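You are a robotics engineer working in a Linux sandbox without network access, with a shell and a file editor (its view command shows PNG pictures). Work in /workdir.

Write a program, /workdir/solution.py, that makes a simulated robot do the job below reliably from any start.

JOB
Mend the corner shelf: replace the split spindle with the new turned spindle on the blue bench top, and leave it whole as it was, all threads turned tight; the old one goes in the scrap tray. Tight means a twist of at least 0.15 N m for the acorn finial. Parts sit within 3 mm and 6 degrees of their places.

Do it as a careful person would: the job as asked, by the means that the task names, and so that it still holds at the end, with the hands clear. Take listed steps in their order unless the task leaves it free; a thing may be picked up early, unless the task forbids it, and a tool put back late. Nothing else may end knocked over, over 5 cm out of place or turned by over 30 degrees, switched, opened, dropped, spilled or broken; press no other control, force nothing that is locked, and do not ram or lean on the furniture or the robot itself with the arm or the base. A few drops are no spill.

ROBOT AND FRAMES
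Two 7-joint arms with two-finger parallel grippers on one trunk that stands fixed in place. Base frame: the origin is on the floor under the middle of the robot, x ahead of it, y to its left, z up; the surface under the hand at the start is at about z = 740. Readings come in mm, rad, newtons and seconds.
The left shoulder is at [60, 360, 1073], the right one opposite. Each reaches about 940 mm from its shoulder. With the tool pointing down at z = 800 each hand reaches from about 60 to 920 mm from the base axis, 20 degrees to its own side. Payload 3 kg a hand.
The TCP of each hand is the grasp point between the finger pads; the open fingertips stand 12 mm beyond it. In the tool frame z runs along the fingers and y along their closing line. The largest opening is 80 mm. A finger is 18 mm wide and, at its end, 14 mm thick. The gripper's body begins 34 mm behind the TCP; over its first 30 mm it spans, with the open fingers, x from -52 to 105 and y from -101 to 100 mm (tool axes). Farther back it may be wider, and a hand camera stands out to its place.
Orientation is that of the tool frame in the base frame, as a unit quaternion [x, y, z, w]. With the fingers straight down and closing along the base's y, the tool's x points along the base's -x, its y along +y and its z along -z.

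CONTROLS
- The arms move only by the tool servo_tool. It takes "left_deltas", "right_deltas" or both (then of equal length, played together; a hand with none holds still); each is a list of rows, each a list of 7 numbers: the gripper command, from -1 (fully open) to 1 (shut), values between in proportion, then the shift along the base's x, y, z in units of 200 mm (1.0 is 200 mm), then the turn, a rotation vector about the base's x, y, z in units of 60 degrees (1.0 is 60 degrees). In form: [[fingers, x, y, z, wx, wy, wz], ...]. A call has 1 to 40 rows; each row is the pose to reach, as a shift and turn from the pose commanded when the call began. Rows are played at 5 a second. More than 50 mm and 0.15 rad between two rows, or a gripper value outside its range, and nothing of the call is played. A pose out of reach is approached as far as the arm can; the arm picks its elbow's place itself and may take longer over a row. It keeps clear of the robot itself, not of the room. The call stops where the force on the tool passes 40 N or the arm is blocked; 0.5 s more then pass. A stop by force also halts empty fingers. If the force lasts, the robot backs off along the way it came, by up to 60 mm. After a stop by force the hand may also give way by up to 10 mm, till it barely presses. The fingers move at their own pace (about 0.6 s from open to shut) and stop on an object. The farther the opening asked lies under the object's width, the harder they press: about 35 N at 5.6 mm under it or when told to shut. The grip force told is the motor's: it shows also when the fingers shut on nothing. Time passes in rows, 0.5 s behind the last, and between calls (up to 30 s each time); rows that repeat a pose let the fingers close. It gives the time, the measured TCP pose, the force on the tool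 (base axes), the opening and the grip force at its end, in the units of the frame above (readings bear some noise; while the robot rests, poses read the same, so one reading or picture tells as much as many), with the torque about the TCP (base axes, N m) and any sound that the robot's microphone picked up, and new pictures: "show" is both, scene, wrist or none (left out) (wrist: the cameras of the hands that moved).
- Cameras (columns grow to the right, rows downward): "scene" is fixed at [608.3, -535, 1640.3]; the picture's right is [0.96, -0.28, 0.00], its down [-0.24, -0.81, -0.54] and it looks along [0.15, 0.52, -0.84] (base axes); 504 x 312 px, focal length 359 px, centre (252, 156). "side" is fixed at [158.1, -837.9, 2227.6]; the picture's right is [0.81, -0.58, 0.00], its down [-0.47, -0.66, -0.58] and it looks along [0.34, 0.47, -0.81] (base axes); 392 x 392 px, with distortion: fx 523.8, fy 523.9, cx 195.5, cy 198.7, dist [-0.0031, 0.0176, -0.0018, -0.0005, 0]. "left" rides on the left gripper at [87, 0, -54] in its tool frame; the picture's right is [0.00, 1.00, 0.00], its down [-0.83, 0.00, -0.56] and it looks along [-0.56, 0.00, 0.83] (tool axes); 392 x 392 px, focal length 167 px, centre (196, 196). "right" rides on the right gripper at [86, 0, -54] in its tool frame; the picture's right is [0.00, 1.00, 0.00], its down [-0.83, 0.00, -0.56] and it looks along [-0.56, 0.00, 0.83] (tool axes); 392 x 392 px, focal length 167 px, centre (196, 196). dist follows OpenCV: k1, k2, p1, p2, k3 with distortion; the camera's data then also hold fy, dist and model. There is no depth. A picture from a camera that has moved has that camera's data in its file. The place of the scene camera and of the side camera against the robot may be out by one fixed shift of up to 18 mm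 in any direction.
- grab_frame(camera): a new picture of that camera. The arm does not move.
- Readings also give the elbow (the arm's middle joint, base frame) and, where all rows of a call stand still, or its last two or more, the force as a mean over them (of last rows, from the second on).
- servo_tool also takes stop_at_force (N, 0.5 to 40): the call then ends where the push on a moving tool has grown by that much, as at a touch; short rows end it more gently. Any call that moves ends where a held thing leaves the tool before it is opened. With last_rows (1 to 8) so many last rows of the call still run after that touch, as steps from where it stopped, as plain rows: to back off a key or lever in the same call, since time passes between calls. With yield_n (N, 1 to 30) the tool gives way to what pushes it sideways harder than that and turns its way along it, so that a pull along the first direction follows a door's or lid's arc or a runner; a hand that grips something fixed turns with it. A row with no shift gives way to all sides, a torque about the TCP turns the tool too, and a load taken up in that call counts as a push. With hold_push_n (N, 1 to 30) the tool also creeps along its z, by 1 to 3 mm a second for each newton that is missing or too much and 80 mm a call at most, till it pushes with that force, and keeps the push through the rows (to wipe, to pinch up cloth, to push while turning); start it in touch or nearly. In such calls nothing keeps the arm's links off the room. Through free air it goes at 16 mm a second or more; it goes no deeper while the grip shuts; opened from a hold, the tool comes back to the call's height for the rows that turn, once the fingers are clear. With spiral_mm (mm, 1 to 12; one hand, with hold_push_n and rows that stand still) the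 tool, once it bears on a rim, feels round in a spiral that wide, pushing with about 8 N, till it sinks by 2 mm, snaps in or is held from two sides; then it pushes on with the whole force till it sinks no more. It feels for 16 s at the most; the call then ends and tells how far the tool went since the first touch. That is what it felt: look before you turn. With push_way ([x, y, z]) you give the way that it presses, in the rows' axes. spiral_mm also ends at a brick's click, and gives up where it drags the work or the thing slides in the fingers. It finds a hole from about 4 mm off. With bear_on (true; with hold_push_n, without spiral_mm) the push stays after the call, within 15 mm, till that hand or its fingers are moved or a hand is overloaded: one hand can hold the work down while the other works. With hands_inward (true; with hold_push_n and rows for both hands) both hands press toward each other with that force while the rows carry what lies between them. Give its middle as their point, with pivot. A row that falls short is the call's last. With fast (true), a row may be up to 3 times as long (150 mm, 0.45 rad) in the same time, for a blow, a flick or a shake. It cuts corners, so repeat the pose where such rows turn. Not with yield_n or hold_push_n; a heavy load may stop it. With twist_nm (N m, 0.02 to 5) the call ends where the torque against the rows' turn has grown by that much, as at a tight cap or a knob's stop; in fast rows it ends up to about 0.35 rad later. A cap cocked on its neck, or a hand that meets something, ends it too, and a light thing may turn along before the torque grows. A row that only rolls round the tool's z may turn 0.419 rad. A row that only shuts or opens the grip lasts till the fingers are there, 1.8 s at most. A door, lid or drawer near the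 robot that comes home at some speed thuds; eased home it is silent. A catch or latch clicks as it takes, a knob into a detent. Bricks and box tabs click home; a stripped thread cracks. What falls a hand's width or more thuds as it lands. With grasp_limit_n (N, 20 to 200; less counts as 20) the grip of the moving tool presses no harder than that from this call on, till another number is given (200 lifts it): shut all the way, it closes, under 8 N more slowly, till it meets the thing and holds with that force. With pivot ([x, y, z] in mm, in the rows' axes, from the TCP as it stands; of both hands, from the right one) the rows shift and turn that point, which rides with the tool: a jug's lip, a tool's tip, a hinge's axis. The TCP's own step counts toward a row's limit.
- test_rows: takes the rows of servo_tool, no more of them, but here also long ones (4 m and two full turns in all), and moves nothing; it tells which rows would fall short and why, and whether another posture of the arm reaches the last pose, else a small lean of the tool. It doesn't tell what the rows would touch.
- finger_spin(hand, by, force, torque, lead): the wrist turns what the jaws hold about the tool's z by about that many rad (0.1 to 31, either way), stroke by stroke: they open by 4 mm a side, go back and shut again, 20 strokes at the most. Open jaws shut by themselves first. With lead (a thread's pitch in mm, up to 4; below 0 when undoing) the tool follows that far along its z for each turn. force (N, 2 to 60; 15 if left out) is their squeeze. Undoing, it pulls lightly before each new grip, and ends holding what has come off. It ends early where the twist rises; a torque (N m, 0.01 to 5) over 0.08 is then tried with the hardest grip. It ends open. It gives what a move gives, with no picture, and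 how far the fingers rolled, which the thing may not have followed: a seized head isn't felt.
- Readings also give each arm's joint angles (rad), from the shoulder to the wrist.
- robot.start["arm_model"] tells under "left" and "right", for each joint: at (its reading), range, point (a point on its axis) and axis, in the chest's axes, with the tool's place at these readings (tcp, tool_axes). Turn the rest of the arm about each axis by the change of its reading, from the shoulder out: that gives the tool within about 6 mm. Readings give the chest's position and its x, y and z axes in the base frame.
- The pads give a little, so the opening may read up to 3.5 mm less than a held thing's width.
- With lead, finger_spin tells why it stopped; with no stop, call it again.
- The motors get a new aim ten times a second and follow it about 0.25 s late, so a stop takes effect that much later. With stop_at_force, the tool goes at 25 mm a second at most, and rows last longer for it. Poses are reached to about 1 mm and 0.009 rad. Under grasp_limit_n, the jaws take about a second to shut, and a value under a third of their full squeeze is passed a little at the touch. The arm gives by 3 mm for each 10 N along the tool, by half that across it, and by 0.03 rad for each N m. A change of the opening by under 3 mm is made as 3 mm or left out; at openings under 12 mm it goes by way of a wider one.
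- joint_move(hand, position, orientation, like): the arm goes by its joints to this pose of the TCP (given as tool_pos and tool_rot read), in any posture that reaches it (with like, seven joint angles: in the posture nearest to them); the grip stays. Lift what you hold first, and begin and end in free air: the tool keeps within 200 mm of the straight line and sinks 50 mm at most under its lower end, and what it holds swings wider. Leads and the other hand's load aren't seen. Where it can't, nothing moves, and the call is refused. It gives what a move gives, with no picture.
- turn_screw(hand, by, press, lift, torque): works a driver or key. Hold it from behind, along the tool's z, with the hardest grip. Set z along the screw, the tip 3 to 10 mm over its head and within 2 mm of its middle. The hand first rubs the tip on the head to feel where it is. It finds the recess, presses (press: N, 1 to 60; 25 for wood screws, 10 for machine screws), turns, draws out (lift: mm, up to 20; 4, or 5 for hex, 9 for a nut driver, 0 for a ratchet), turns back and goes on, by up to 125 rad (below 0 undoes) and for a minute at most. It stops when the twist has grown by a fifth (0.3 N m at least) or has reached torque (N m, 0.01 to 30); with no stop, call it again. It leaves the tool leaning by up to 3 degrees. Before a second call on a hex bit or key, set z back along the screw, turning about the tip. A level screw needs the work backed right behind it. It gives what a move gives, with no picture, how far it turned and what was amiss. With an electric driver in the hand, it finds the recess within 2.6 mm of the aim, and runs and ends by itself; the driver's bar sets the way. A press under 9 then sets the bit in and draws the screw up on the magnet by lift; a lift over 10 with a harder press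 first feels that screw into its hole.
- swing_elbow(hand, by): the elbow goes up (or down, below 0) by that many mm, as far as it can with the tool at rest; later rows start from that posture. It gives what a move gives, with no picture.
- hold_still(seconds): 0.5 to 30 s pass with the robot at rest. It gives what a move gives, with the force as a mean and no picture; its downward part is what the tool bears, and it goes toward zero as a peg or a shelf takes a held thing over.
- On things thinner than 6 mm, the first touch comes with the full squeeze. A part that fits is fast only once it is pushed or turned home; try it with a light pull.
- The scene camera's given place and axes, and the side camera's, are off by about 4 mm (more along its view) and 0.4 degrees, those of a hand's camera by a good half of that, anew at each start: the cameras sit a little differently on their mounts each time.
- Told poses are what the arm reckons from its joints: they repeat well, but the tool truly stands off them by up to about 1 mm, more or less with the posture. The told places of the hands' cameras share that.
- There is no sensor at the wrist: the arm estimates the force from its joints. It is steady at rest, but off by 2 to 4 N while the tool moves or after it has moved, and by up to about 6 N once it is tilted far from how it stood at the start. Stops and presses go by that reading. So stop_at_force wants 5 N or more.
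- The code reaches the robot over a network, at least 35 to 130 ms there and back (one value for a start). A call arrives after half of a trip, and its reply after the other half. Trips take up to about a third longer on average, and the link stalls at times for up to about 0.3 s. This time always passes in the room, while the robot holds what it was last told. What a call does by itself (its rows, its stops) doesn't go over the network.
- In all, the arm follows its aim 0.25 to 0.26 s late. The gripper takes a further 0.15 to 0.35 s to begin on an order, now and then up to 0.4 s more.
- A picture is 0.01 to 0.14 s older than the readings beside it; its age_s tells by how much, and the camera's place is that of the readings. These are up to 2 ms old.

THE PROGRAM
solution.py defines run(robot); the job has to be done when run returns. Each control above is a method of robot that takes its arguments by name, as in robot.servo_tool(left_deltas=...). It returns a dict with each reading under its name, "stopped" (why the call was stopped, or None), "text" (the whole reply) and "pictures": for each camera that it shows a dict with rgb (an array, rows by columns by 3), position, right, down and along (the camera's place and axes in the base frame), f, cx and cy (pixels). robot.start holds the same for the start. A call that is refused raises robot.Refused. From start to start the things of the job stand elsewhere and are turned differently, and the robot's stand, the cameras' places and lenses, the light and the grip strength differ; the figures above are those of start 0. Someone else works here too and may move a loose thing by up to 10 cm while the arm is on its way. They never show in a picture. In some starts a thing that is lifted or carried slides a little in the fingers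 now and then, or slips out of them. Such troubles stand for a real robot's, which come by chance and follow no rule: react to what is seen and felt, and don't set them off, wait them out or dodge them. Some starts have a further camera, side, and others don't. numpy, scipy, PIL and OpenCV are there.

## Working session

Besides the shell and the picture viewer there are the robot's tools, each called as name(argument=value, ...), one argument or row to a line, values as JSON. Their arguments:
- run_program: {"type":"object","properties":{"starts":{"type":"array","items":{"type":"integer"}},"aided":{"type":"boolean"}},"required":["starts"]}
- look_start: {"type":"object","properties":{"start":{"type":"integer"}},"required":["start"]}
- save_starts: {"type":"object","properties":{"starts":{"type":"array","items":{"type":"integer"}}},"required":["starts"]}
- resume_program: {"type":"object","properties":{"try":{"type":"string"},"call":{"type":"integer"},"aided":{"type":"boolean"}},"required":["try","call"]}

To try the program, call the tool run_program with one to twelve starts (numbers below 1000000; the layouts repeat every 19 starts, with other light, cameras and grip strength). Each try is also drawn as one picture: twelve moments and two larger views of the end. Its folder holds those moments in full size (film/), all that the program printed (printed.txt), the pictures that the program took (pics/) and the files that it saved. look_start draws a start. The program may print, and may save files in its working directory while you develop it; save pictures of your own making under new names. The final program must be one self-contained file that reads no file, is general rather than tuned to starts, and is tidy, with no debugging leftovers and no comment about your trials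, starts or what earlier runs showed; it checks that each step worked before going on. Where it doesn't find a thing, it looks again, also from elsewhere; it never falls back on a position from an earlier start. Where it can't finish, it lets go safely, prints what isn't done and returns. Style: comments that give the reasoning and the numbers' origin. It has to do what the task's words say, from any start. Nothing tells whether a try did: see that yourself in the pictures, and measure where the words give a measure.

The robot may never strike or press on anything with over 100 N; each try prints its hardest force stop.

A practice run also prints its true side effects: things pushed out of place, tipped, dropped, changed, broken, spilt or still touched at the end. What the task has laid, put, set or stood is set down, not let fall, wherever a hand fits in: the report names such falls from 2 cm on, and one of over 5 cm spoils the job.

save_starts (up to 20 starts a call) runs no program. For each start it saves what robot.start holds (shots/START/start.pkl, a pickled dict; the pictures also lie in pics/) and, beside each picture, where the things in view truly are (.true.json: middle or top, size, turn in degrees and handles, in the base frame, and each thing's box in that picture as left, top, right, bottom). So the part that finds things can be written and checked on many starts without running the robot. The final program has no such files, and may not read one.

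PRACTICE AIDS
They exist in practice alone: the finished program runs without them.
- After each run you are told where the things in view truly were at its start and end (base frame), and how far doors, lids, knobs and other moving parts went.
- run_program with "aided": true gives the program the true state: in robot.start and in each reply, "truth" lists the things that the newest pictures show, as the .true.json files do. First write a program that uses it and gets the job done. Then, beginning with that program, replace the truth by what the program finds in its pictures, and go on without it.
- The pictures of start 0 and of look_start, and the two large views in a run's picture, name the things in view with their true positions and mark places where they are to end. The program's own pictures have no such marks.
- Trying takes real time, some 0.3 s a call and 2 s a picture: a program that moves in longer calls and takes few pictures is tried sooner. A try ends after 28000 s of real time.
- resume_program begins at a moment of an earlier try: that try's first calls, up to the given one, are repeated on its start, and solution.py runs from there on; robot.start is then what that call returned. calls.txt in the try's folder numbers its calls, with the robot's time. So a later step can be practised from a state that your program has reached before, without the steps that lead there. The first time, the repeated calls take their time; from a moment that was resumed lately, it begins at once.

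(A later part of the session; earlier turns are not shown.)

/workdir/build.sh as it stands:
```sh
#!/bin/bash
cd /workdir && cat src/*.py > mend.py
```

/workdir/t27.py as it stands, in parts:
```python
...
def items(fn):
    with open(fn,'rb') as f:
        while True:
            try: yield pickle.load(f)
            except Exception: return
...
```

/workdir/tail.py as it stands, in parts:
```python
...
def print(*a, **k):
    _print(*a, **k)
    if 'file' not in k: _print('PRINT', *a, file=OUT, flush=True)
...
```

run_program(
  starts=[300,301,302,303,304,305,306,307,308,309],
)

```text
start 300: the program ran to its end; ended at 967 s after 433 calls; force stops 0; side effects: none; picture: runs/040_start300/film.png
truly, at the start (base frame, mm): galleried corner shelf middle [709.0, -65.0, 793.0], turned 69.0 degrees; turned spindle middle [784.0, -150.0, 790.0], turned 69.0 degrees; turned spindle middle [665.0, -310.0, 789.0], turned -90.0 degrees; turned spindle middle [820.0, -59.0, 790.0], turned 69.0 degrees; turned spindle middle [721.0, -178.0, 790.0], turned 69.0 degrees; turned spindle middle [675.0, -160.0, 790.0], turned 69.0 degrees; turned spindle middle [629.0, -142.0, 790.0], turned 69.0 degrees; lower gallery rail middle [803.0, -103.0, 829.0], turned 69.0 degrees; upper gallery rail middle [673.0, -159.0, 829.0], turned 159.0 degrees; acorn finial middle [766.0, -196.0, 857.0], turned 69.0 degrees; acorn finial middle [838.0, -13.0, 857.0], turned 69.0 degrees; acorn finial middle [583.0, -124.0, 857.0], turned 69.0 degrees; split spindle middle [802.0, -104.0, 790.0], turned 69.0 degrees; scrap tray top [665.0, 280.0, 744.0], turned -90.0 degrees; scrap tray middle [665.0, 280.0, 757.0], turned -90.0 degrees
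truly, at the end (base frame, mm): galleried corner shelf middle [706.0, -64.0, 793.0], turned 68.0 degrees; turned spindle middle [780.0, -150.0, 790.0], turned 68.0 degrees; turned spindle middle [799.0, -104.0, 790.0], turned -121.0 degrees; turned spindle middle [817.0, -59.0, 790.0], turned 68.0 degrees; turned spindle middle [716.0, -177.0, 790.0], turned 67.0 degrees; turned spindle middle [670.0, -158.0, 790.0], turned 67.0 degrees; turned spindle middle [625.0, -140.0, 790.0], turned 67.0 degrees; lower gallery rail middle [799.0, -102.0, 829.0], turned 68.0 degrees; upper gallery rail middle [668.0, -158.0, 829.0], turned 158.0 degrees; acorn finial middle [762.0, -196.0, 857.0], turned 123.0 degrees; acorn finial middle [836.0, -13.0, 857.0], turned 131.0 degrees; acorn finial middle [579.0, -122.0, 857.0], turned -138.0 degrees; split spindle middle [660.0, 277.0, 752.0], turned 120.0 degrees; scrap tray top [667.0, 280.0, 744.0], turned -90.0 degrees
The shelf is mended.

start 301: the program ran to its end; ended at 892 s after 391 calls; force stops 1, the hardest at 40 N; side effects: none; picture: runs/040_start301/film.png
truly, at the start (base frame, mm): galleried corner shelf middle [467.0, -102.0, 793.0], turned 98.0 degrees; turned spindle middle [574.0, -138.0, 790.0], turned 98.0 degrees; turned spindle middle [615.0, -260.0, 789.0], turned -90.0 degrees; turned spindle middle [560.0, -41.0, 790.0], turned 98.0 degrees; turned spindle middle [533.0, -194.0, 790.0], turned 98.0 degrees; turned spindle middle [484.0, -201.0, 790.0], turned 98.0 degrees; turned spindle middle [435.0, -209.0, 790.0], turned 98.0 degrees; lower gallery rail middle [567.0, -88.0, 829.0], turned 98.0 degrees; upper gallery rail middle [482.0, -202.0, 829.0], turned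 -172.0 degrees; acorn finial middle [582.0, -187.0, 857.0], turned 98.0 degrees; acorn finial middle [553.0, 8.0, 857.0], turned 98.0 degrees; acorn finial middle [387.0, -216.0, 857.0], turned 98.0 degrees; split spindle middle [567.0, -90.0, 790.0], turned 98.0 degrees; scrap tray top [562.0, 165.0, 744.0], turned 99.0 degrees; scrap tray middle [562.0, 165.0, 757.0], turned 99.0 degrees; shelf leaflet middle [888.0, 16.0, 873.0], turned -89.0 degrees
truly, at the end (base frame, mm): galleried corner shelf middle [464.0, -104.0, 793.0], turned 98.0 degrees; turned spindle middle [571.0, -141.0, 790.0], turned 98.0 degrees; turned spindle middle [565.0, -92.0, 790.0], turned -81.0 degrees; turned spindle middle [557.0, -43.0, 790.0], turned 98.0 degrees; turned spindle middle [530.0, -196.0, 790.0], turned 98.0 degrees; turned spindle middle [481.0, -204.0, 790.0], turned 97.0 degrees; turned spindle middle [432.0, -211.0, 790.0], turned 97.0 degrees; lower gallery rail middle [564.0, -90.0, 829.0], turned 98.0 degrees; upper gallery rail middle [479.0, -204.0, 829.0], turned -172.0 degrees; acorn finial middle [579.0, -190.0, 857.0], turned 127.0 degrees; acorn finial middle [551.0, 5.0, 857.0], turned 82.0 degrees; acorn finial middle [384.0, -218.0, 857.0], turned 28.0 degrees; split spindle middle [555.0, 169.0, 752.0], turned 80.0 degrees; scrap tray top [562.0, 165.0, 744.0], turned 99.0 degrees
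The shelf is mended.

start 302: the program ran to its end; ended at 958 s after 430 calls; force stops 0; side effects: none; picture: runs/040_start302/film.png
truly, at the start (base frame, mm): galleried corner shelf middle [443.0, -137.0, 793.0], turned 87.0 degrees; turned spindle middle [541.0, -194.0, 790.0], turned 87.0 degrees; turned spindle middle [615.0, -360.0, 789.0], turned -90.0 degrees; turned spindle middle [546.0, -96.0, 790.0], turned 87.0 degrees; turned spindle middle [490.0, -241.0, 790.0], turned 87.0 degrees; turned spindle middle [440.0, -238.0, 790.0], turned 87.0 degrees; turned spindle middle [391.0, -236.0, 790.0], turned 87.0 degrees; lower gallery rail middle [544.0, -143.0, 829.0], turned 87.0 degrees; upper gallery rail middle [438.0, -238.0, 829.0], turned 177.0 degrees; acorn finial middle [539.0, -244.0, 857.0], turned 87.0 degrees; acorn finial middle [549.0, -47.0, 857.0], turned 87.0 degrees; acorn finial middle [342.0, -233.0, 857.0], turned 87.0 degrees; split spindle middle [544.0, -145.0, 790.0], turned 87.0 degrees; scrap tray top [648.0, 118.0, 744.0], turned 83.0 degrees; scrap tray middle [648.0, 118.0, 757.0], turned 83.0 degrees
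truly, at the end (base frame, mm): galleried corner shelf middle [440.0, -138.0, 793.0], turned 86.0 degrees; turned spindle middle [537.0, -197.0, 790.0], turned 86.0 degrees; turned spindle middle [541.0, -147.0, 790.0], turned -70.0 degrees; turned spindle middle [544.0, -99.0, 790.0], turned 86.0 degrees; turned spindle middle [485.0, -243.0, 790.0], turned 86.0 degrees; turned spindle middle [436.0, -240.0, 790.0], turned 86.0 degrees; turned spindle middle [387.0, -236.0, 790.0], turned 86.0 degrees; lower gallery rail middle [541.0, -145.0, 829.0], turned 86.0 degrees; upper gallery rail middle [434.0, -239.0, 829.0], turned 176.0 degrees; acorn finial middle [534.0, -246.0, 857.0], turned -154.0 degrees; acorn finial middle [548.0, -49.0, 857.0], turned 107.0 degrees; acorn finial middle [338.0, -233.0, 857.0], turned -106.0 degrees; split spindle middle [642.0, 126.0, 752.0], turned 60.0 degrees; scrap tray top [648.0, 119.0, 744.0], turned 84.0 degrees
The shelf is mended.

start 303: the program ran to its end; ended at 940 s after 407 calls; force stops 0; side effects: none; picture: runs/040_start303/film.png
truly, at the start (base frame, mm): galleried corner shelf middle [572.0, -107.0, 793.0], turned 107.0 degrees; turned spindle middle [684.0, -126.0, 790.0], turned 107.0 degrees; turned spindle middle [715.0, -360.0, 789.0], turned -90.0 degrees; turned spindle middle [655.0, -32.0, 790.0], turned 107.0 degrees; turned spindle middle [652.0, -188.0, 790.0], turned 107.0 degrees; turned spindle middle [605.0, -203.0, 790.0], turned 107.0 degrees; turned spindle middle [558.0, -217.0, 790.0], turned 107.0 degrees; lower gallery rail middle [669.0, -77.0, 829.0], turned 107.0 degrees; upper gallery rail middle [603.0, -203.0, 829.0], turned -163.0 degrees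; acorn finial middle [699.0, -173.0, 857.0], turned 107.0 degrees; acorn finial middle [640.0, 15.0, 857.0], turned 107.0 degrees; acorn finial middle [511.0, -232.0, 857.0], turned 107.0 degrees; split spindle middle [670.0, -79.0, 790.0], turned 107.0 degrees; scrap tray top [715.0, 230.0, 744.0], turned -90.0 degrees; scrap tray middle [715.0, 230.0, 757.0], turned -90.0 degrees
truly, at the end (base frame, mm): galleried corner shelf middle [566.0, -108.0, 793.0], turned 107.0 degrees; turned spindle middle [678.0, -127.0, 790.0], turned 108.0 degrees; turned spindle middle [663.0, -80.0, 790.0], turned -97.0 degrees; turned spindle middle [649.0, -33.0, 790.0], turned 108.0 degrees; turned spindle middle [646.0, -189.0, 790.0], turned 107.0 degrees; turned spindle middle [599.0, -204.0, 790.0], turned 107.0 degrees; turned spindle middle [552.0, -219.0, 790.0], turned 107.0 degrees; lower gallery rail middle [662.0, -78.0, 829.0], turned 108.0 degrees; upper gallery rail middle [597.0, -205.0, 829.0], turned -162.0 degrees; acorn finial middle [693.0, -174.0, 857.0], turned 130.0 degrees; acorn finial middle [634.0, 14.0, 857.0], turned 135.0 degrees; acorn finial middle [505.0, -233.0, 857.0], turned 25.0 degrees; split spindle middle [713.0, 229.0, 752.0], turned 120.0 degrees; scrap tray top [716.0, 230.0, 744.0], turned -90.0 degrees
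The shelf is mended.

start 304: the program ran to its end; ended at 1247 s after 588 calls; force stops 0; side effects: none; picture: runs/040_start304/film.png
truly, at the start (base frame, mm): galleried corner shelf middle [727.0, -126.0, 793.0], turned 96.0 degrees; turned spindle middle [833.0, -167.0, 790.0], turned 96.0 degrees; turned spindle middle [715.0, -360.0, 789.0], turned -90.0 degrees; turned spindle middle [823.0, -69.0, 790.0], turned 96.0 degrees; turned spindle middle [790.0, -221.0, 790.0], turned 96.0 degrees; turned spindle middle [741.0, -226.0, 790.0], turned 96.0 degrees; turned spindle middle [692.0, -231.0, 790.0], turned 96.0 degrees; lower gallery rail middle [828.0, -116.0, 829.0], turned 96.0 degrees; upper gallery rail middle [739.0, -226.0, 829.0], turned -174.0 degrees; acorn finial middle [839.0, -216.0, 857.0], turned 96.0 degrees; acorn finial middle [818.0, -20.0, 857.0], turned 96.0 degrees; acorn finial middle [643.0, -237.0, 857.0], turned 96.0 degrees; split spindle middle [828.0, -118.0, 790.0], turned 96.0 degrees; scrap tray top [715.0, 230.0, 744.0], turned -90.0 degrees; scrap tray middle [715.0, 230.0, 757.0], turned -90.0 degrees
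truly, at the end (base frame, mm): galleried corner shelf middle [722.0, -128.0, 793.0], turned 95.0 degrees; turned spindle middle [827.0, -171.0, 790.0], turned 96.0 degrees; turned spindle middle [823.0, -122.0, 790.0], turned -88.0 degrees; turned spindle middle [819.0, -73.0, 790.0], turned 95.0 degrees; turned spindle middle [782.0, -224.0, 790.0], turned 95.0 degrees; turned spindle middle [732.0, -228.0, 790.0], turned 94.0 degrees; turned spindle middle [683.0, -232.0, 790.0], turned 95.0 degrees; lower gallery rail middle [822.0, -120.0, 829.0], turned 95.0 degrees; upper gallery rail middle [731.0, -229.0, 829.0], turned -175.0 degrees; acorn finial middle [831.0, -220.0, 857.0], turned 153.0 degrees; acorn finial middle [815.0, -24.0, 857.0], turned 178.0 degrees; acorn finial middle [635.0, -237.0, 857.0], turned -93.0 degrees; split spindle middle [709.0, 228.0, 752.0], turned -60.0 degrees; scrap tray top [716.0, 231.0, 744.0], turned -90.0 degrees
Trying to fit the new spindle: the new spindle slipped out of the fingers
Trying to fit the corner finial: the corner finial slipped out of the fingers
The shelf is mended.

start 305: the program ran to its end; ended at 953 s after 416 calls; force stops 0; side effects: none; picture: runs/040_start305/film.png
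truly, at the start (base frame, mm): galleried corner shelf middle [561.0, -96.0, 793.0], turned 111.0 degrees; turned spindle middle [674.0, -108.0, 790.0], turned 111.0 degrees; turned spindle middle [615.0, -360.0, 789.0], turned -90.0 degrees; turned spindle middle [638.0, -16.0, 790.0], turned 111.0 degrees; turned spindle middle [646.0, -171.0, 790.0], turned 111.0 degrees; turned spindle middle [600.0, -189.0, 790.0], turned 111.0 degrees; turned spindle middle [554.0, -207.0, 790.0], turned 111.0 degrees; lower gallery rail middle [656.0, -60.0, 829.0], turned 111.0 degrees; upper gallery rail middle [598.0, -190.0, 829.0], turned -159.0 degrees; acorn finial middle [692.0, -154.0, 857.0], turned 111.0 degrees; acorn finial middle [620.0, 30.0, 857.0], turned 111.0 degrees; acorn finial middle [508.0, -225.0, 857.0], turned 111.0 degrees; split spindle middle [656.0, -62.0, 790.0], turned 111.0 degrees; scrap tray top [615.0, 230.0, 744.0], turned -90.0 degrees; scrap tray middle [615.0, 230.0, 757.0], turned -90.0 degrees; shelf leaflet middle [925.0, -209.0, 873.0], turned -102.0 degrees
truly, at the end (base frame, mm): galleried corner shelf middle [554.0, -99.0, 793.0], turned 111.0 degrees; turned spindle middle [667.0, -111.0, 790.0], turned 111.0 degrees; turned spindle middle [649.0, -65.0, 790.0], turned -72.0 degrees; turned spindle middle [632.0, -19.0, 790.0], turned 112.0 degrees; turned spindle middle [639.0, -175.0, 790.0], turned 110.0 degrees; turned spindle middle [593.0, -193.0, 790.0], turned 110.0 degrees; turned spindle middle [547.0, -211.0, 790.0], turned 110.0 degrees; lower gallery rail middle [649.0, -63.0, 829.0], turned 111.0 degrees; upper gallery rail middle [591.0, -194.0, 829.0], turned -159.0 degrees; acorn finial middle [685.0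, -157.0, 857.0], turned 63.0 degrees; acorn finial middle [614.0, 27.0, 857.0], turned -175.0 degrees; acorn finial middle [501.0, -228.0, 857.0], turned 167.0 degrees; split spindle middle [610.0, 231.0, 752.0], turned 80.0 degrees; scrap tray top [615.0, 231.0, 744.0], turned -90.0 degrees
The shelf is mended.

start 306: the program ran to its end; ended at 947 s after 426 calls; force stops 0; side effects: none; picture: runs/040_start306/film.png
truly, at the start (base frame, mm): galleried corner shelf middle [675.0, -81.0, 793.0], turned -176.0 degrees; turned spindle middle [720.0, 23.0, 790.0], turned -176.0 degrees; turned spindle middle [615.0, -260.0, 789.0], turned -90.0 degrees; turned spindle middle [622.0, 17.0, 790.0], turned -176.0 degrees; turned spindle middle [773.0, -22.0, 790.0], turned -176.0 degrees; turned spindle middle [776.0, -72.0, 790.0], turned -176.0 degrees; turned spindle middle [779.0, -121.0, 790.0], turned -176.0 degrees; lower gallery rail middle [669.0, 20.0, 829.0], turned -176.0 degrees; upper gallery rail middle [776.0, -74.0, 829.0], turned -86.0 degrees; acorn finial middle [769.0, 27.0, 857.0], turned -176.0 degrees; acorn finial middle [573.0, 14.0, 857.0], turned -176.0 degrees; acorn finial middle [782.0, -170.0, 857.0], turned -176.0 degrees; split spindle middle [671.0, 20.0, 790.0], turned -176.0 degrees; scrap tray top [620.0, 154.0, 744.0], turned -20.0 degrees; scrap tray middle [620.0, 154.0, 757.0], turned -20.0 degrees
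truly, at the end (base frame, mm): galleried corner shelf middle [675.0, -85.0, 793.0], turned -175.0 degrees; turned spindle middle [718.0, 20.0, 790.0], turned -174.0 degrees; turned spindle middle [669.0, 15.0, 790.0], turned -70.0 degrees; turned spindle middle [620.0, 11.0, 790.0], turned -174.0 degrees; turned spindle middle [771.0, -25.0, 790.0], turned -176.0 degrees; turned spindle middle [776.0, -74.0, 790.0], turned -177.0 degrees; turned spindle middle [780.0, -123.0, 790.0], turned -177.0 degrees; lower gallery rail middle [667.0, 16.0, 829.0], turned -175.0 degrees; upper gallery rail middle [776.0, -76.0, 829.0], turned -85.0 degrees; acorn finial middle [767.0, 24.0, 857.0], turned -169.0 degrees; acorn finial middle [571.0, 7.0, 857.0], turned -136.0 degrees; acorn finial middle [784.0, -172.0, 857.0], turned -139.0 degrees; split spindle middle [607.0, 165.0, 752.0], turned 60.0 degrees; scrap tray top [621.0, 154.0, 744.0], turned -20.0 degrees
The shelf is mended.

start 307: the program ran to its end; ended at 1130 s after 465 calls; force stops 0; side effects: none; picture: runs/040_start307/film.png
truly, at the start (base frame, mm): galleried corner shelf middle [466.0, 11.0, 793.0], turned 163.0 degrees; turned spindle middle [546.0, 92.0, 790.0], turned 163.0 degrees; turned spindle middle [615.0, -260.0, 789.0], turned -90.0 degrees; turned spindle middle [452.0, 122.0, 790.0], turned 163.0 degrees; turned spindle middle [578.0, 31.0, 790.0], turned 163.0 degrees; turned spindle middle [564.0, -16.0, 790.0], turned 163.0 degrees; turned spindle middle [549.0, -63.0, 790.0], turned 163.0 degrees; lower gallery rail middle [497.0, 108.0, 829.0], turned 163.0 degrees; upper gallery rail middle [563.0, -18.0, 829.0], turned -107.0 degrees; acorn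 finial middle [593.0, 78.0, 857.0], turned 163.0 degrees; acorn finial middle [405.0, 136.0, 857.0], turned 163.0 degrees; acorn finial middle [535.0, -110.0, 857.0], turned 163.0 degrees; split spindle middle [499.0, 107.0, 790.0], turned 163.0 degrees; scrap tray top [615.0, 330.0, 744.0], turned -90.0 degrees; scrap tray middle [615.0, 330.0, 757.0], turned -90.0 degrees; shelf leaflet middle [896.0, 5.0, 873.0], turned -80.0 degrees
truly, at the end (base frame, mm): galleried corner shelf middle [463.0, 5.0, 793.0], turned 162.0 degrees; turned spindle middle [543.0, 85.0, 790.0], turned 163.0 degrees; turned spindle middle [496.0, 100.0, 790.0], turned -79.0 degrees; turned spindle middle [449.0, 116.0, 790.0], turned 163.0 degrees; turned spindle middle [574.0, 23.0, 790.0], turned 162.0 degrees; turned spindle middle [559.0, -24.0, 790.0], turned 160.0 degrees; turned spindle middle [545.0, -71.0, 790.0], turned 160.0 degrees; lower gallery rail middle [494.0, 101.0, 829.0], turned 162.0 degrees; upper gallery rail middle [559.0, -25.0, 829.0], turned -108.0 degrees; acorn finial middle [590.0, 70.0, 857.0], turned 155.0 degrees; acorn finial middle [402.0, 131.0, 857.0], turned -114.0 degrees; acorn finial middle [529.0, -117.0, 857.0], turned 179.0 degrees; split spindle middle [611.0, 315.0, 752.0], turned -20.0 degrees; scrap tray top [616.0, 330.0, 744.0], turned -90.0 degrees
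Trying to fit the corner finial: the right hand can't get to [616.  87. 908.]
The shelf is mended.

start 308: the program ran to its end; ended at 919 s after 411 calls; force stops 0; side effects: none; picture: runs/040_start308/film.png
truly, at the start (base frame, mm): galleried corner shelf middle [654.0, -129.0, 793.0], turned 105.0 degrees; turned spindle middle [766.0, -153.0, 790.0], turned 105.0 degrees; turned spindle middle [665.0, -310.0, 789.0], turned -90.0 degrees; turned spindle middle [740.0, -58.0, 790.0], turned 105.0 degrees; turned spindle middle [731.0, -213.0, 790.0], turned 105.0 degrees; turned spindle middle [683.0, -226.0, 790.0], turned 105.0 degrees; turned spindle middle [636.0, -239.0, 790.0], turned 105.0 degrees; lower gallery rail middle [752.0, -104.0, 829.0], turned 105.0 degrees; upper gallery rail middle [681.0, -227.0, 829.0], turned -165.0 degrees; acorn finial middle [778.0, -201.0, 857.0], turned 105.0 degrees; acorn finial middle [727.0, -10.0, 857.0], turned 105.0 degrees; acorn finial middle [588.0, -252.0, 857.0], turned 105.0 degrees; split spindle middle [753.0, -105.0, 790.0], turned 105.0 degrees; scrap tray top [665.0, 280.0, 744.0], turned -90.0 degrees; scrap tray middle [665.0, 280.0, 757.0], turned -90.0 degrees
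truly, at the end (base frame, mm): galleried corner shelf middle [649.0, -129.0, 793.0], turned 105.0 degrees; turned spindle middle [760.0, -153.0, 790.0], turned 106.0 degrees; turned spindle middle [747.0, -105.0, 790.0], turned -99.0 degrees; turned spindle middle [734.0, -58.0, 790.0], turned 105.0 degrees; turned spindle middle [725.0, -213.0, 790.0], turned 105.0 degrees; turned spindle middle [677.0, -226.0, 790.0], turned 104.0 degrees; turned spindle middle [630.0, -239.0, 790.0], turned 104.0 degrees; lower gallery rail middle [746.0, -103.0, 829.0], turned 105.0 degrees; upper gallery rail middle [676.0, -226.0, 829.0], turned -165.0 degrees; acorn finial middle [773.0, -200.0, 857.0], turned 148.0 degrees; acorn finial middle [722.0, -10.0, 857.0], turned 138.0 degrees; acorn finial middle [582.0, -252.0, 857.0], turned 29.0 degrees; split spindle middle [660.0, 278.0, 752.0], turned 120.0 degrees; scrap tray top [665.0, 280.0, 744.0], turned -90.0 degrees
The shelf is mended.

start 309: the program ran to its end; ended at 929 s after 416 calls; force stops 0; side effects: none; picture: runs/040_start309/film.png
truly, at the start (base frame, mm): galleried corner shelf middle [618.0, -115.0, 793.0], turned 162.0 degrees; turned spindle middle [699.0, -35.0, 790.0], turned 162.0 degrees; turned spindle middle [615.0, -360.0, 789.0], turned -90.0 degrees; turned spindle middle [605.0, -4.0, 790.0], turned 162.0 degrees; turned spindle middle [731.0, -97.0, 790.0], turned 162.0 degrees; turned spindle middle [715.0, -143.0, 790.0], turned 162.0 degrees; turned spindle middle [700.0, -190.0, 790.0], turned 162.0 degrees; lower gallery rail middle [650.0, -19.0, 829.0], turned 162.0 degrees; upper gallery rail middle [715.0, -145.0, 829.0], turned -108.0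 degrees; acorn finial middle [746.0, -50.0, 857.0], turned 162.0 degrees; acorn finial middle [558.0, 11.0, 857.0], turned 162.0 degrees; acorn finial middle [685.0, -237.0, 857.0], turned 162.0 degrees; split spindle middle [652.0, -19.0, 790.0], turned 162.0 degrees; scrap tray top [615.0, 230.0, 744.0], turned -90.0 degrees; scrap tray middle [615.0, 230.0, 757.0], turned -90.0 degrees; shelf leaflet middle [888.0, -193.0, 873.0], turned -89.0 degrees
truly, at the end (base frame, mm): galleried corner shelf middle [619.0, -111.0, 793.0], turned 162.0 degrees; turned spindle middle [699.0, -31.0, 790.0], turned 162.0 degrees; turned spindle middle [653.0, -16.0, 790.0], turned -61.0 degrees; turned spindle middle [606.0, 0.0, 790.0], turned 162.0 degrees; turned spindle middle [731.0, -93.0, 790.0], turned 161.0 degrees; turned spindle middle [715.0, -140.0, 790.0], turned 161.0 degrees; turned spindle middle [700.0, -187.0, 790.0], turned 161.0 degrees; lower gallery rail middle [651.0, -15.0, 829.0], turned 162.0 degrees; upper gallery rail middle [715.0, -142.0, 829.0], turned -108.0 degrees; acorn finial middle [746.0, -46.0, 857.0], turned 166.0 degrees; acorn finial middle [559.0, 15.0, 857.0], turned -160.0 degrees; acorn finial middle [685.0, -233.0, 857.0], turned 130.0 degrees; split spindle middle [609.0, 237.0, 752.0], turned -99.0 degrees; scrap tray top [615.0, 231.0, 744.0], turned -90.0 degrees
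The shelf is mended.
```

View /workdir/runs/040_start304/film.png

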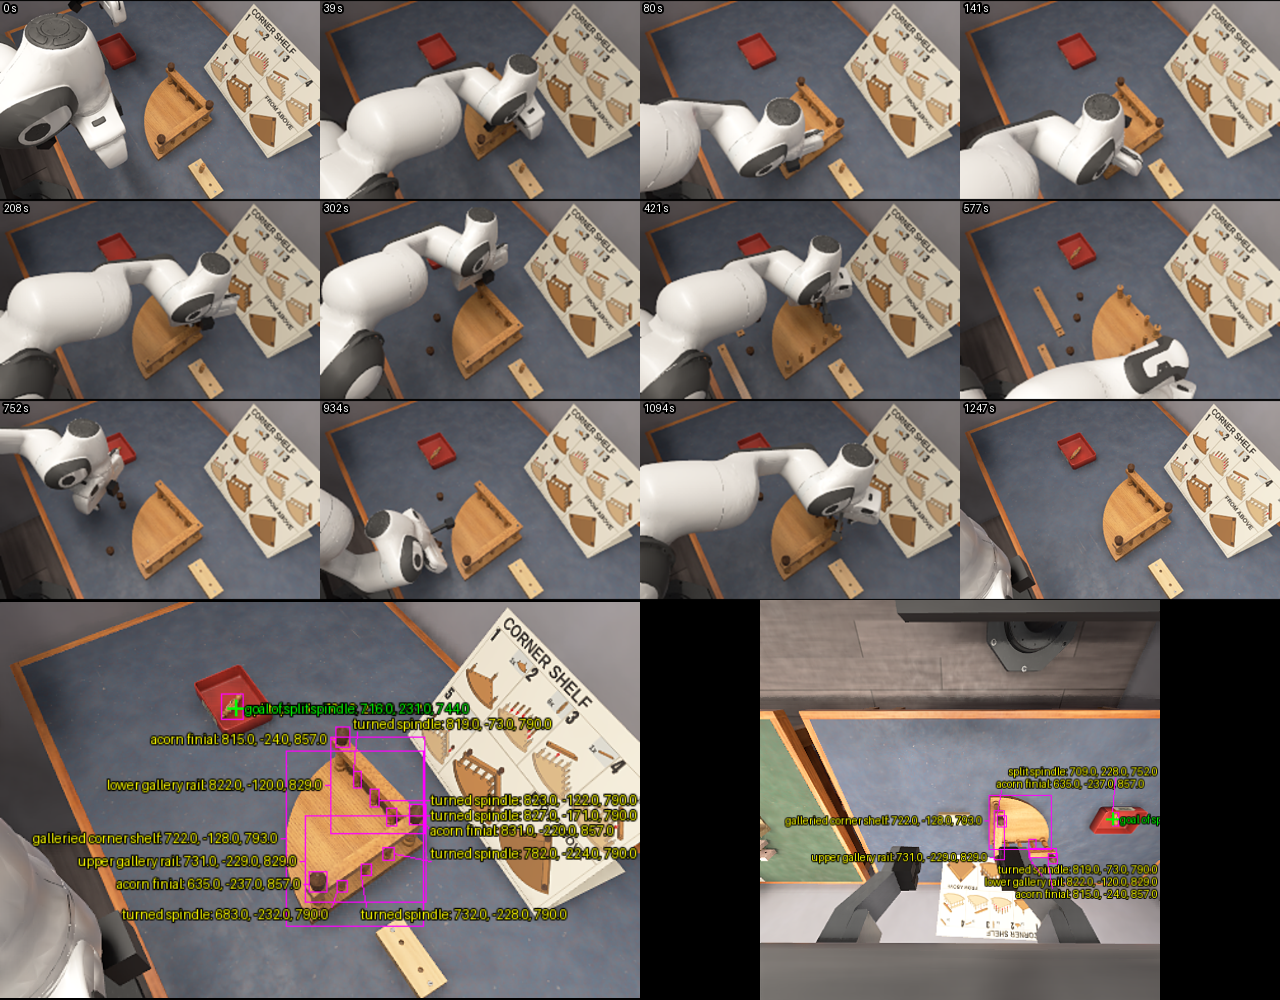

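```bash
cd /workdir && ls runs/040_start301 && head -5 runs/040_start301/calls.txt | cut -c1-300 && grep -n -i "stop\|40 N" runs/040_start301/calls.txt | cut -c1-260 | head -50
```

```text
calls.txt
film
film.png
pics
printed.txt
solution.py
1 1.5 s joint_move
2 3.2 s joint_move
3 4.9 s servo_tool
4 5.0 s grab_frame
5 8.8 s servo_tool
```

```bash
cd /workdir && cat mkdev.sh && cat dev*.py | head -120; cat brief.py; ls
```

```text
#!/bin/bash
# usage: [EXTRA=file] mkdev.sh STOP [run step]   -> development solution.py
cd /workdir && ./build.sh
R=None
if [ -n "$2" ]; then C=$(grep "^STEP $3 " runs/$2/out.txt | awk '{print $4}'); R="('$2',$3,$C)"; echo "resume call $C"; fi
(cat mend.py tail.py $EXTRA; echo "STOP=${1:-0}; RESUME=$R") > solution.py
python -c "import solution"
import numpy as np, os, pickle, time
from scipy.spatial.transform import Rotation as Rot
np.set_printoptions(precision=2,suppress=True,linewidth=200)
DOWN=Rot.from_quat([0,1,0,0])
def rz(a): return Rot.from_euler('z',a)
def down(a): return rz(a)*DOWN
STD=('clock','left_','right_','chest','right joints','left joints')
def extra(r): return ' | '.join(l for l in r['text'].split('\n') if not l.startswith(STD))
class H:
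    def __init__(s,robot,side):
        s.r=robot;s.side=side;s.last=robot.start
        if side+'_tool_pos' not in s.last: s.last=robot.hold_still(seconds=0.5)
        s.g=1 if s.last[side+'_gripper_force']>3 else max(-1,1-s.w/40)
        s.sync()
    def sync(s): s.cp=s.p; s.cR=s.R
    @property
    def p(s): return np.array(s.last[s.side+'_tool_pos'])
    @property
    def w(s): return s.last[s.side+'_grip_width']
    @property
    def R(s): return Rot.from_quat(s.last[s.side+'_tool_rot'])
    @property
    def yaw(s): return (s.R*DOWN.inv()).as_euler('zyx')[0]
    def rep(s,tag):
        L=s.last
        print(f"{L['clock']:.1f} {tag} p",s.p,'e',s.p-s.cp,1000*(s.R*s.cR.inv()).as_rotvec().round(4),'yaw %.1f'%np.degrees(s.yaw),'F',L[s.side+'_ft_force'],'T',L[s.side+'_wrist_torque'],'w',s.w,L[s.side+'_gripper_force'],L['stopped'] or '',extra(L))
    def move(s,p=None,R=None,step=40,hold=0,w=None,rstep=0.14,tag='move',**kw):
        R=s.cR if R is None else R
        p=s.cp if p is None else np.array(p,float)
        if w is not None: s.g=float(np.clip(1-w/40,-1,1))
        d=p-s.cp; w=(R*s.cR.inv()).as_rotvec()
        n=int(max(1,np.ceil(np.linalg.norm(d)/step),np.ceil(np.linalg.norm(w)/rstep)))
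        rows=[[s.g,*(d*(i+1)/n/200),*(w*(i+1)/n/np.radians(60))] for i in range(n)]
        rows=[[float(x) for x in r] for r in rows]; rows+=[rows[-1]]*hold
        s.last=s.r.servo_tool(**{s.side+'_deltas':rows},**kw)
        s.cp=p;s.cR=R
        s.rep(tag)
        if s.last['stopped'] or 'hold_push_n' in kw or 'yield_n' in kw: s.sync()
        return s.last
    def by(s,d,**k): return s.move(s.cp+np.array(d),**k)
    def call(s,name,**kw):
        s.last=getattr(s.r,name)(**kw); s.rep(name)
        if name!='hold_still': s.sync()
        return s.last
    def shot(s,cam=None):
        r=s.r.grab_frame(camera=cam or s.side); return r
def things(r,name): return [t for t in r['truth'] if t['name'].startswith(name)]
def show(r,*names):
    for n in names:
        for t in things(r,n): print('      ',t['name'],t.get('centre'),t['yaw'],t.get('tilt'),t.get('foot_top_z'),{k:v for k,v in t.items() if k not in('name','centre','yaw','tilt','foot_top_z','size','box')} or '')
class Rec:
    "robot wrapper that logs every reply"
    def __init__(s,r):
        s._r=r; s.start=r.start; s.Refused=r.Refused; s._f=open('log.pkl','wb'); s._put('start',{},r.start)
    def _put(s,n,k,v):
        import cv2
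        v=dict(v)
        if v.get('pictures'):
            v['pictures']={c:{**p,'rgb':cv2.imencode('.png',p['rgb'])[1]} for c,p in v['pictures'].items()}
        pickle.dump((n,k,v),s._f); s._f.flush()
    def __getattr__(s,n):
        def f(**k):
            v=getattr(s._r,n)(**k); s._put(n,k,v); return v
        return f
def readlog(d):
    import cv2
    out=[]
    with open(d+'/log.pkl','rb') as f:
        while True:
            try: n,k,v=pickle.load(f)
            except Exception: break
            for p in (v.get('pictures') or {}).values(): p['rgb']=cv2.imdecode(p['rgb'],1)
            out.append((n,k,v))
    return out
def quiet():
    import sys
    sys.stdout=open('out.txt','w',buffering=1)
def near(r,p,name='acorn'):
    t=min(things(r,name),key=lambda t:np.linalg.norm(np.array(t['centre'])-p)); g=(things(r,'gall') or [{}])[0]
    print('     ',name,t['centre'],t['yaw'],t['tilt'],t['foot_top_z'],g.get('centre'),g.get('yaw'),g.get('tilt'))
def rows(h,seq,tag='rows',**kw):
    "seq: (width, dz, dyaw)"
    R=[[float(np.clip(1-w/40,-1,1)),0,0,float(z/200),0,0,float(a/np.radians(60))] for w,z,a in seq]
    h.last=h.r.servo_tool(**{h.side+'_deltas':R},**kw)
    h.cp=h.cp+[0,0,seq[-1][1]]; h.cR=rz(seq[-1][2])*h.cR; h.g=R[-1][0]
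    h.rep(tag)
    if h.last['stopped']: h.sync()
"one-screen digest of dev runs: weak matches, large errors, blemish margins"
import sys,re,glob,collections
import numpy as np
for r in sys.argv[1:]:
  for f in sorted(glob.glob(f'runs/{r}*/out.txt')):
    L=open(f).read().split('\n'); M=collections.defaultdict(list); B=collections.defaultdict(float); pins=[]; w=0; first=None
    for l in L:
        if m:=re.match(r'\s+(fit|search)@(\d+)\s+(held)?\s*(\w+) ([\d.]+)',l): M[(m[1][0]+(m[3] or '')[:1],m[4])].append((int(m[2]),float(m[5])))
        if m:=re.match(r'\s+blemish@(\d+) (\[.*\]) ([\d.]+)',l):
            first=first or int(m[1])
            if int(m[1])<first+8: B[m[2]]=max(B[m[2]],float(m[3]))
        if m:=re.match(r'\s+pinpoint@\d+ \[(.*)\]',l): pins.append(round(float(np.hypot(*map(float,m[1].split()))),1))
        w+=' r 40 ' in l
    o=[]
    for k,v in M.items():
        best=collections.defaultdict(float)
        for n,x in v: best[n]=max(best[n],x)
        n=min(best,key=best.get); o.append(f'{k[0]}.{k[1]} {best[n]}@{n}')
    print(f.split('/')[1],'|',', '.join(o),'| blem',sorted(B.values())[-3:],'| pin',pins,'| wiggles',w)
__pycache__
brief.py
build.sh
cams.py
data
dev.py
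dimfit.py
dims.py
drill.py
drill2.py
drill3.py
ds.py
dv.py
ed.py
fv.py
gauge.py
hv.py
mend.py
mkdev.sh
mont.py
pics
rp.py
runs
seed.txt
seg.sh
sg.sh
shots
slips.py
solution.py
src
src_v1
src_v2
src_v3
start0
stress.py
summ.py
t1.py
t10.py
t11.py
t12.py
t13.py
t14.py
t15.py
t16.py
t17.py
t18.py
t19.py
t2.py
t20.py
t21.py
t22.py
t23.py
t24.py
t25.py
t26.py
t27.py
t3.py
t4.py
t5.py
t6.py
t7.py
t8.py
t9.py
tail.py
truth.py
vd.py
vt.py
```

```bash
cd /workdir && cat > /tmp/chk.py <<'EOF'
import numpy as np
D={
300:([709,-65,69],[[784,-150],[802,-104],[820,-59],[721,-178],[675,-160],[629,-142],[803,-103],[673,-159],[766,-196],[838,-13],[583,-124]],
 [706,-64,68],[[780,-150],[799,-104],[817,-59],[716,-177],[670,-158],[625,-140],[799,-102],[668,-158],[762,-196],[836,-13],[579,-122]]),
304:([727,-126,96],[[833,-167],[828,-118],[823,-69],[790,-221],[741,-226],[692,-231],[828,-116],[739,-226],[839,-216],[818,-20],[643,-237]],
 [722,-128,95],[[827,-171],[823,-122],[819,-73],[782,-224],[732,-228],[683,-232],[822,-120],[731,-229],[831,-220],[815,-24],[635,-237]]),
306:([675,-81,-176],[[720,23],[671,20],[622,17],[773,-22],[776,-72],[779,-121],[669,20],[776,-74],[769,27],[573,14],[782,-170]],
 [675,-85,-175],[[718,20],[669,15],[620,11],[771,-25],[776,-74],[780,-123],[667,16],[776,-76],[767,24],[571,7],[784,-172]]),
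307:([466,11,163],[[546,92],[499,107],[452,122],[578,31],[564,-16],[549,-63],[497,108],[563,-18],[593,78],[405,136],[535,-110]],
 [463,5,162],[[543,85],[496,100],[449,116],[574,23],[559,-24],[545,-71],[494,101],[559,-25],[590,70],[402,131],[529,-117]]),
}
for k,(s,a,e,b) in D.items():
    A=np.array([s[:2]]+a,float);B=np.array([e[:2]]+b,float)
    ref=[0,9,10,11]
    ca,cb=A[ref].mean(0),B[ref].mean(0)
    za=(A-ca)@[1,1j];zb=(B-cb)@[1,1j]
    r=np.sum(zb[ref]*za[ref].conj());r/=abs(r)
    print(k,'turn %.1f'%np.degrees(np.angle(r)),'max off %.1f'%np.abs(zb-r*za).max())
EOF
python /tmp/chk.py
```

```text
300 turn -0.5 max off 1.4
304 turn -1.3 max off 1.3
306 turn 1.2 max off 1.0
307 turn -0.8 max off 1.3
```

```bash
cd /workdir && cp solution.py final_v1.py && cat tail.py | head -90 && ./mkdev.sh 0
```

```text
# ---- development harness (not part of the program)
import sys, time, pickle, traceback
sys.path.insert(0, '/workdir')
from dev import Rec, extra
from dims import shelf_from
np.set_printoptions(precision=2, suppress=True, linewidth=220)
OUT = None
def log(*a): _print(*a, file=OUT, flush=True)
class Rec2(Rec):
    n = 0
    def _put(s, n, k, v):
        Rec._put(s, n, k, v)
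        if n == 'start': return
        Rec2.n += 1
        if n != 'grab_frame':
            side = 'left' if 'left_deltas' in k or k.get('hand') == 'left' else 'right'
            o = {a: b for a, b in k.items() if 'deltas' not in a and a != 'hand'}
            log(f"   .{Rec2.n} {v['clock']:.0f}s {side[0]} {len(k.get(side+'_deltas',[]))}", v[side+'_tool_pos'], 'q3', v[side+'_joint angles'][2], 'q7', v[side+'_joint angles'][6], 'F', v[side+'_ft_force'], 'w', v[side+'_grip_width'], v[side+'_gripper_force'], o or '', ' | '.join(x for x in extra(v).split(' | ') if 'so far' not in x)[:150])
        else: Rec2.truth = v.get('truth')
def kind(shape):
    for n, s in (('shelf', BOARD), ('acorn', FINIAL), ('spindle', SPINDLE), ('rail', LOWER_RAIL), ('block', BLOCK), ('tray', TRAY)):
        if shape[0][1].shape == s[0][1].shape and shape[0][0] == s[0][0]: return n
def err(shape, W, T):
    k = kind(shape)
    if not T or W is None: return ''
    try:
        if k == 'shelf':
            o, a, R = shelf_from(T); S = pose(*o, 740, a); c = [65, 65, 0]
            return np.r_[(moved(W, c) - moved(S, c))[:2], np.degrees(wrapped(yaw_of(W) - a))]
        c = moved(W, {'acorn': (0, 0, 19), 'spindle': (0, 0, 38), 'rail': (2, 0, 9), 'block': (0, 0, 49), 'tray': (0, 0, 17)}[k])
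        t = min((t for t in T if {'block': 'spindle'}.get(k, k) in t['name'] and 'centre' in t), key=lambda t: np.linalg.norm(c - t['centre']))
        return c - t['centre'], 'tilt', round(float(np.degrees(np.arccos(np.clip(W[2, 2], -1, 1)))), 1), t['tilt']
    except Exception: return '?'
_fit, _search, _hunt, _look, _blemish, _attempt = fit, search, hunt, Hand.look, blemish, Job.attempt
DEPTH = [0]; FITS = None
small = lambda ps: [(l, p.astype(np.float32)) for l, p in ps]
def fit(shape, start, pictures, others=(), freedom=ON_BENCH, axes=None, **k):
    mount = pictures[0].mount.copy()
    W, m = _fit(shape, start, pictures, others, freedom, axes, **k)
    if not DEPTH[0]:
        held = axes is not None and np.allclose(axes[:3, 3], pictures[0].tool[:3, 3])
        pickle.dump(([p.n for p in pictures], small(shape), start, small(others), freedom, axes, k, mount, W, m), FITS); FITS.flush()
        log(f"  fit@{pictures[0].n}", 'held' if held else '', kind(shape), round(m, 2), (inv(pictures[0].tool) @ W)[:3, 3] if held else np.r_[W[:3, 3], np.degrees(yaw_of(W))], 'err', err(shape, W, pictures[0].truth),
            pictures[0].mount * [1, 1, 1, 1e3, 1e3, 1e3] if k.get('calibrate') else '')
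    return W, m
def search(shape, picture, *a, **k):
    DEPTH[0] += 1
    try: W, m = _search(shape, picture, *a, **k)
    finally: DEPTH[0] -= 1
    log(f"  search@{picture.n}", kind(shape), round(m, 2), None if W is None else np.r_[W[:3, 3], np.degrees(yaw_of(W))], 'err', err(shape, W, picture.truth))
    return W, m
def hunt(part, pictures, centre, radius, others, *a, **k):
    DEPTH[0] += 1; t = time.time()
    try: W, m = _hunt(part, pictures, centre, radius, others, *a, **k)
    finally: DEPTH[0] -= 1
    with open('hunts.pkl', 'ab') as f: pickle.dump(([p.n for p in pictures], part.name, JOB.all.index(part), centre, radius, pictures[0].mount.copy(), snapshot(JOB), W, m), f)
    log(f"  hunt@{pictures[0].n}", part.name, round(m, 2), None if W is None else np.r_[W[:3, 3], np.degrees(yaw_of(W))], 'err', err(part.shape, W, sum((p.truth or [] for p in pictures), [])), f'{time.time()-t:.0f}s')
    return W, m
_pinpoint = pinpoint
def pinpoint(piece, picture):
    s = _pinpoint(piece, picture); log(f"  pinpoint@{picture.n}", s[:2, 3]); return s
def blemish(picture, spindle, others):
    b = _blemish(picture, spindle, others)
    if b: log(f"  blemish@{picture.n}", spindle[:2, 3].round(), round(b, 3))
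    return b
def look(self):
    p = _look(self); p.n = Rec2.n - N0; p.truth = Rec2.truth
    if self.load and p.truth:
        t = min((t for t in p.truth if 'centre' in t), key=lambda t: np.linalg.norm(p.tool[:3, 3] - t['centre']) + 1e3 * (self.load.name.split()[-1] not in t['name']))
        log(f'  inhand@{p.n}', t['name'], moved(inv(p.tool), t['centre']).round(1), 'tilt', t.get('tilt'))
    return p
Hand.look = look
def snapshot(self):
    def enc(v):
        if isinstance(v, (Thing, Hand)): return ('ref', self.all.index(v))
        if isinstance(v, list) and v and isinstance(v[0], Thing): return ('refs', [self.all.index(t) for t in v])
        return v
    return [{a: enc(v) for a, v in vars(o).items() if a not in ('robot', 'reply', 'all', 'shape', 'rest')} for o in self.all + [self]]
def restore(self, st):
    objs = self.all = self.things + [self.hand, self.idle]
    for o, d in zip(objs + [self], st):
        for a, v in d.items():
            if isinstance(v, tuple) and v[0] == 'ref': v = objs[v[1]]
            if isinstance(v, tuple) and v[0] == 'refs': v = [objs[i] for i in v[1]]
            setattr(o, a, v)
HOOK = None
def attempt(self, what, step):
    global K, JOB
```

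run_program(
  starts=[301,307],
  aided=true,
)

```text
start 301: the program ran to its end; ended at 923 s after 408 calls; force stops 0; side effects: none; picture: runs/041_start301/film.png
truly, at the start (base frame, mm): galleried corner shelf middle [467.0, -102.0, 793.0], turned 98.0 degrees; turned spindle middle [574.0, -138.0, 790.0], turned 98.0 degrees; turned spindle middle [615.0, -260.0, 789.0], turned -90.0 degrees; turned spindle middle [560.0, -41.0, 790.0], turned 98.0 degrees; turned spindle middle [533.0, -194.0, 790.0], turned 98.0 degrees; turned spindle middle [484.0, -201.0, 790.0], turned 98.0 degrees; turned spindle middle [435.0, -209.0, 790.0], turned 98.0 degrees; lower gallery rail middle [567.0, -88.0, 829.0], turned 98.0 degrees; upper gallery rail middle [482.0, -202.0, 829.0], turned -172.0 degrees; acorn finial middle [582.0, -187.0, 857.0], turned 98.0 degrees; acorn finial middle [553.0, 8.0, 857.0], turned 98.0 degrees; acorn finial middle [387.0, -216.0, 857.0], turned 98.0 degrees; split spindle middle [567.0, -90.0, 790.0], turned 98.0 degrees; scrap tray top [562.0, 165.0, 744.0], turned 99.0 degrees; scrap tray middle [562.0, 165.0, 757.0], turned 99.0 degrees; shelf leaflet middle [888.0, 16.0, 873.0], turned -89.0 degrees
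truly, at the end (base frame, mm): galleried corner shelf middle [465.0, -103.0, 793.0], turned 97.0 degrees; turned spindle middle [571.0, -141.0, 790.0], turned 98.0 degrees; turned spindle middle [565.0, -93.0, 790.0], turned -79.0 degrees; turned spindle middle [559.0, -44.0, 790.0], turned 97.0 degrees; turned spindle middle [529.0, -197.0, 790.0], turned 97.0 degrees; turned spindle middle [480.0, -203.0, 790.0], turned 97.0 degrees; turned spindle middle [432.0, -209.0, 790.0], turned 96.0 degrees; lower gallery rail middle [565.0, -90.0, 829.0], turned 97.0 degrees; upper gallery rail middle [479.0, -203.0, 829.0], turned -173.0 degrees; acorn finial middle [578.0, -190.0, 857.0], turned 173.0 degrees; acorn finial middle [553.0, 5.0, 857.0], turned 132.0 degrees; acorn finial middle [383.0, -216.0, 857.0], turned -102.0 degrees; split spindle middle [555.0, 167.0, 752.0], turned -100.0 degrees; scrap tray top [562.0, 165.0, 744.0], turned 99.0 degrees
The shelf is mended.

start 307: the program ran to its end; ended at 934 s after 404 calls; force stops 0; side effects: none; picture: runs/041_start307/film.png
truly, at the start (base frame, mm): galleried corner shelf middle [466.0, 11.0, 793.0], turned 163.0 degrees; turned spindle middle [546.0, 92.0, 790.0], turned 163.0 degrees; turned spindle middle [615.0, -260.0, 789.0], turned -90.0 degrees; turned spindle middle [452.0, 122.0, 790.0], turned 163.0 degrees; turned spindle middle [578.0, 31.0, 790.0], turned 163.0 degrees; turned spindle middle [564.0, -16.0, 790.0], turned 163.0 degrees; turned spindle middle [549.0, -63.0, 790.0], turned 163.0 degrees; lower gallery rail middle [497.0, 108.0, 829.0], turned 163.0 degrees; upper gallery rail middle [563.0, -18.0, 829.0], turned -107.0 degrees; acorn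 finial middle [593.0, 78.0, 857.0], turned 163.0 degrees; acorn finial middle [405.0, 136.0, 857.0], turned 163.0 degrees; acorn finial middle [535.0, -110.0, 857.0], turned 163.0 degrees; split spindle middle [499.0, 107.0, 790.0], turned 163.0 degrees; scrap tray top [615.0, 330.0, 744.0], turned -90.0 degrees; scrap tray middle [615.0, 330.0, 757.0], turned -90.0 degrees; shelf leaflet middle [896.0, 5.0, 873.0], turned -80.0 degrees
truly, at the end (base frame, mm): galleried corner shelf middle [464.0, 4.0, 793.0], turned 163.0 degrees; turned spindle middle [543.0, 85.0, 790.0], turned 163.0 degrees; turned spindle middle [496.0, 100.0, 790.0], turned -79.0 degrees; turned spindle middle [449.0, 115.0, 790.0], turned 164.0 degrees; turned spindle middle [576.0, 23.0, 790.0], turned 163.0 degrees; turned spindle middle [561.0, -24.0, 790.0], turned 163.0 degrees; turned spindle middle [546.0, -70.0, 790.0], turned 162.0 degrees; lower gallery rail middle [494.0, 101.0, 829.0], turned 163.0 degrees; upper gallery rail middle [560.0, -25.0, 829.0], turned -107.0 degrees; acorn finial middle [591.0, 70.0, 857.0], turned 133.0 degrees; acorn finial middle [403.0, 129.0, 857.0], turned -113.0 degrees; acorn finial middle [532.0, -118.0, 857.0], turned -134.0 degrees; split spindle middle [610.0, 315.0, 752.0], turned 160.0 degrees; scrap tray top [616.0, 331.0, 744.0], turned -90.0 degrees
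The shelf is mended.
```

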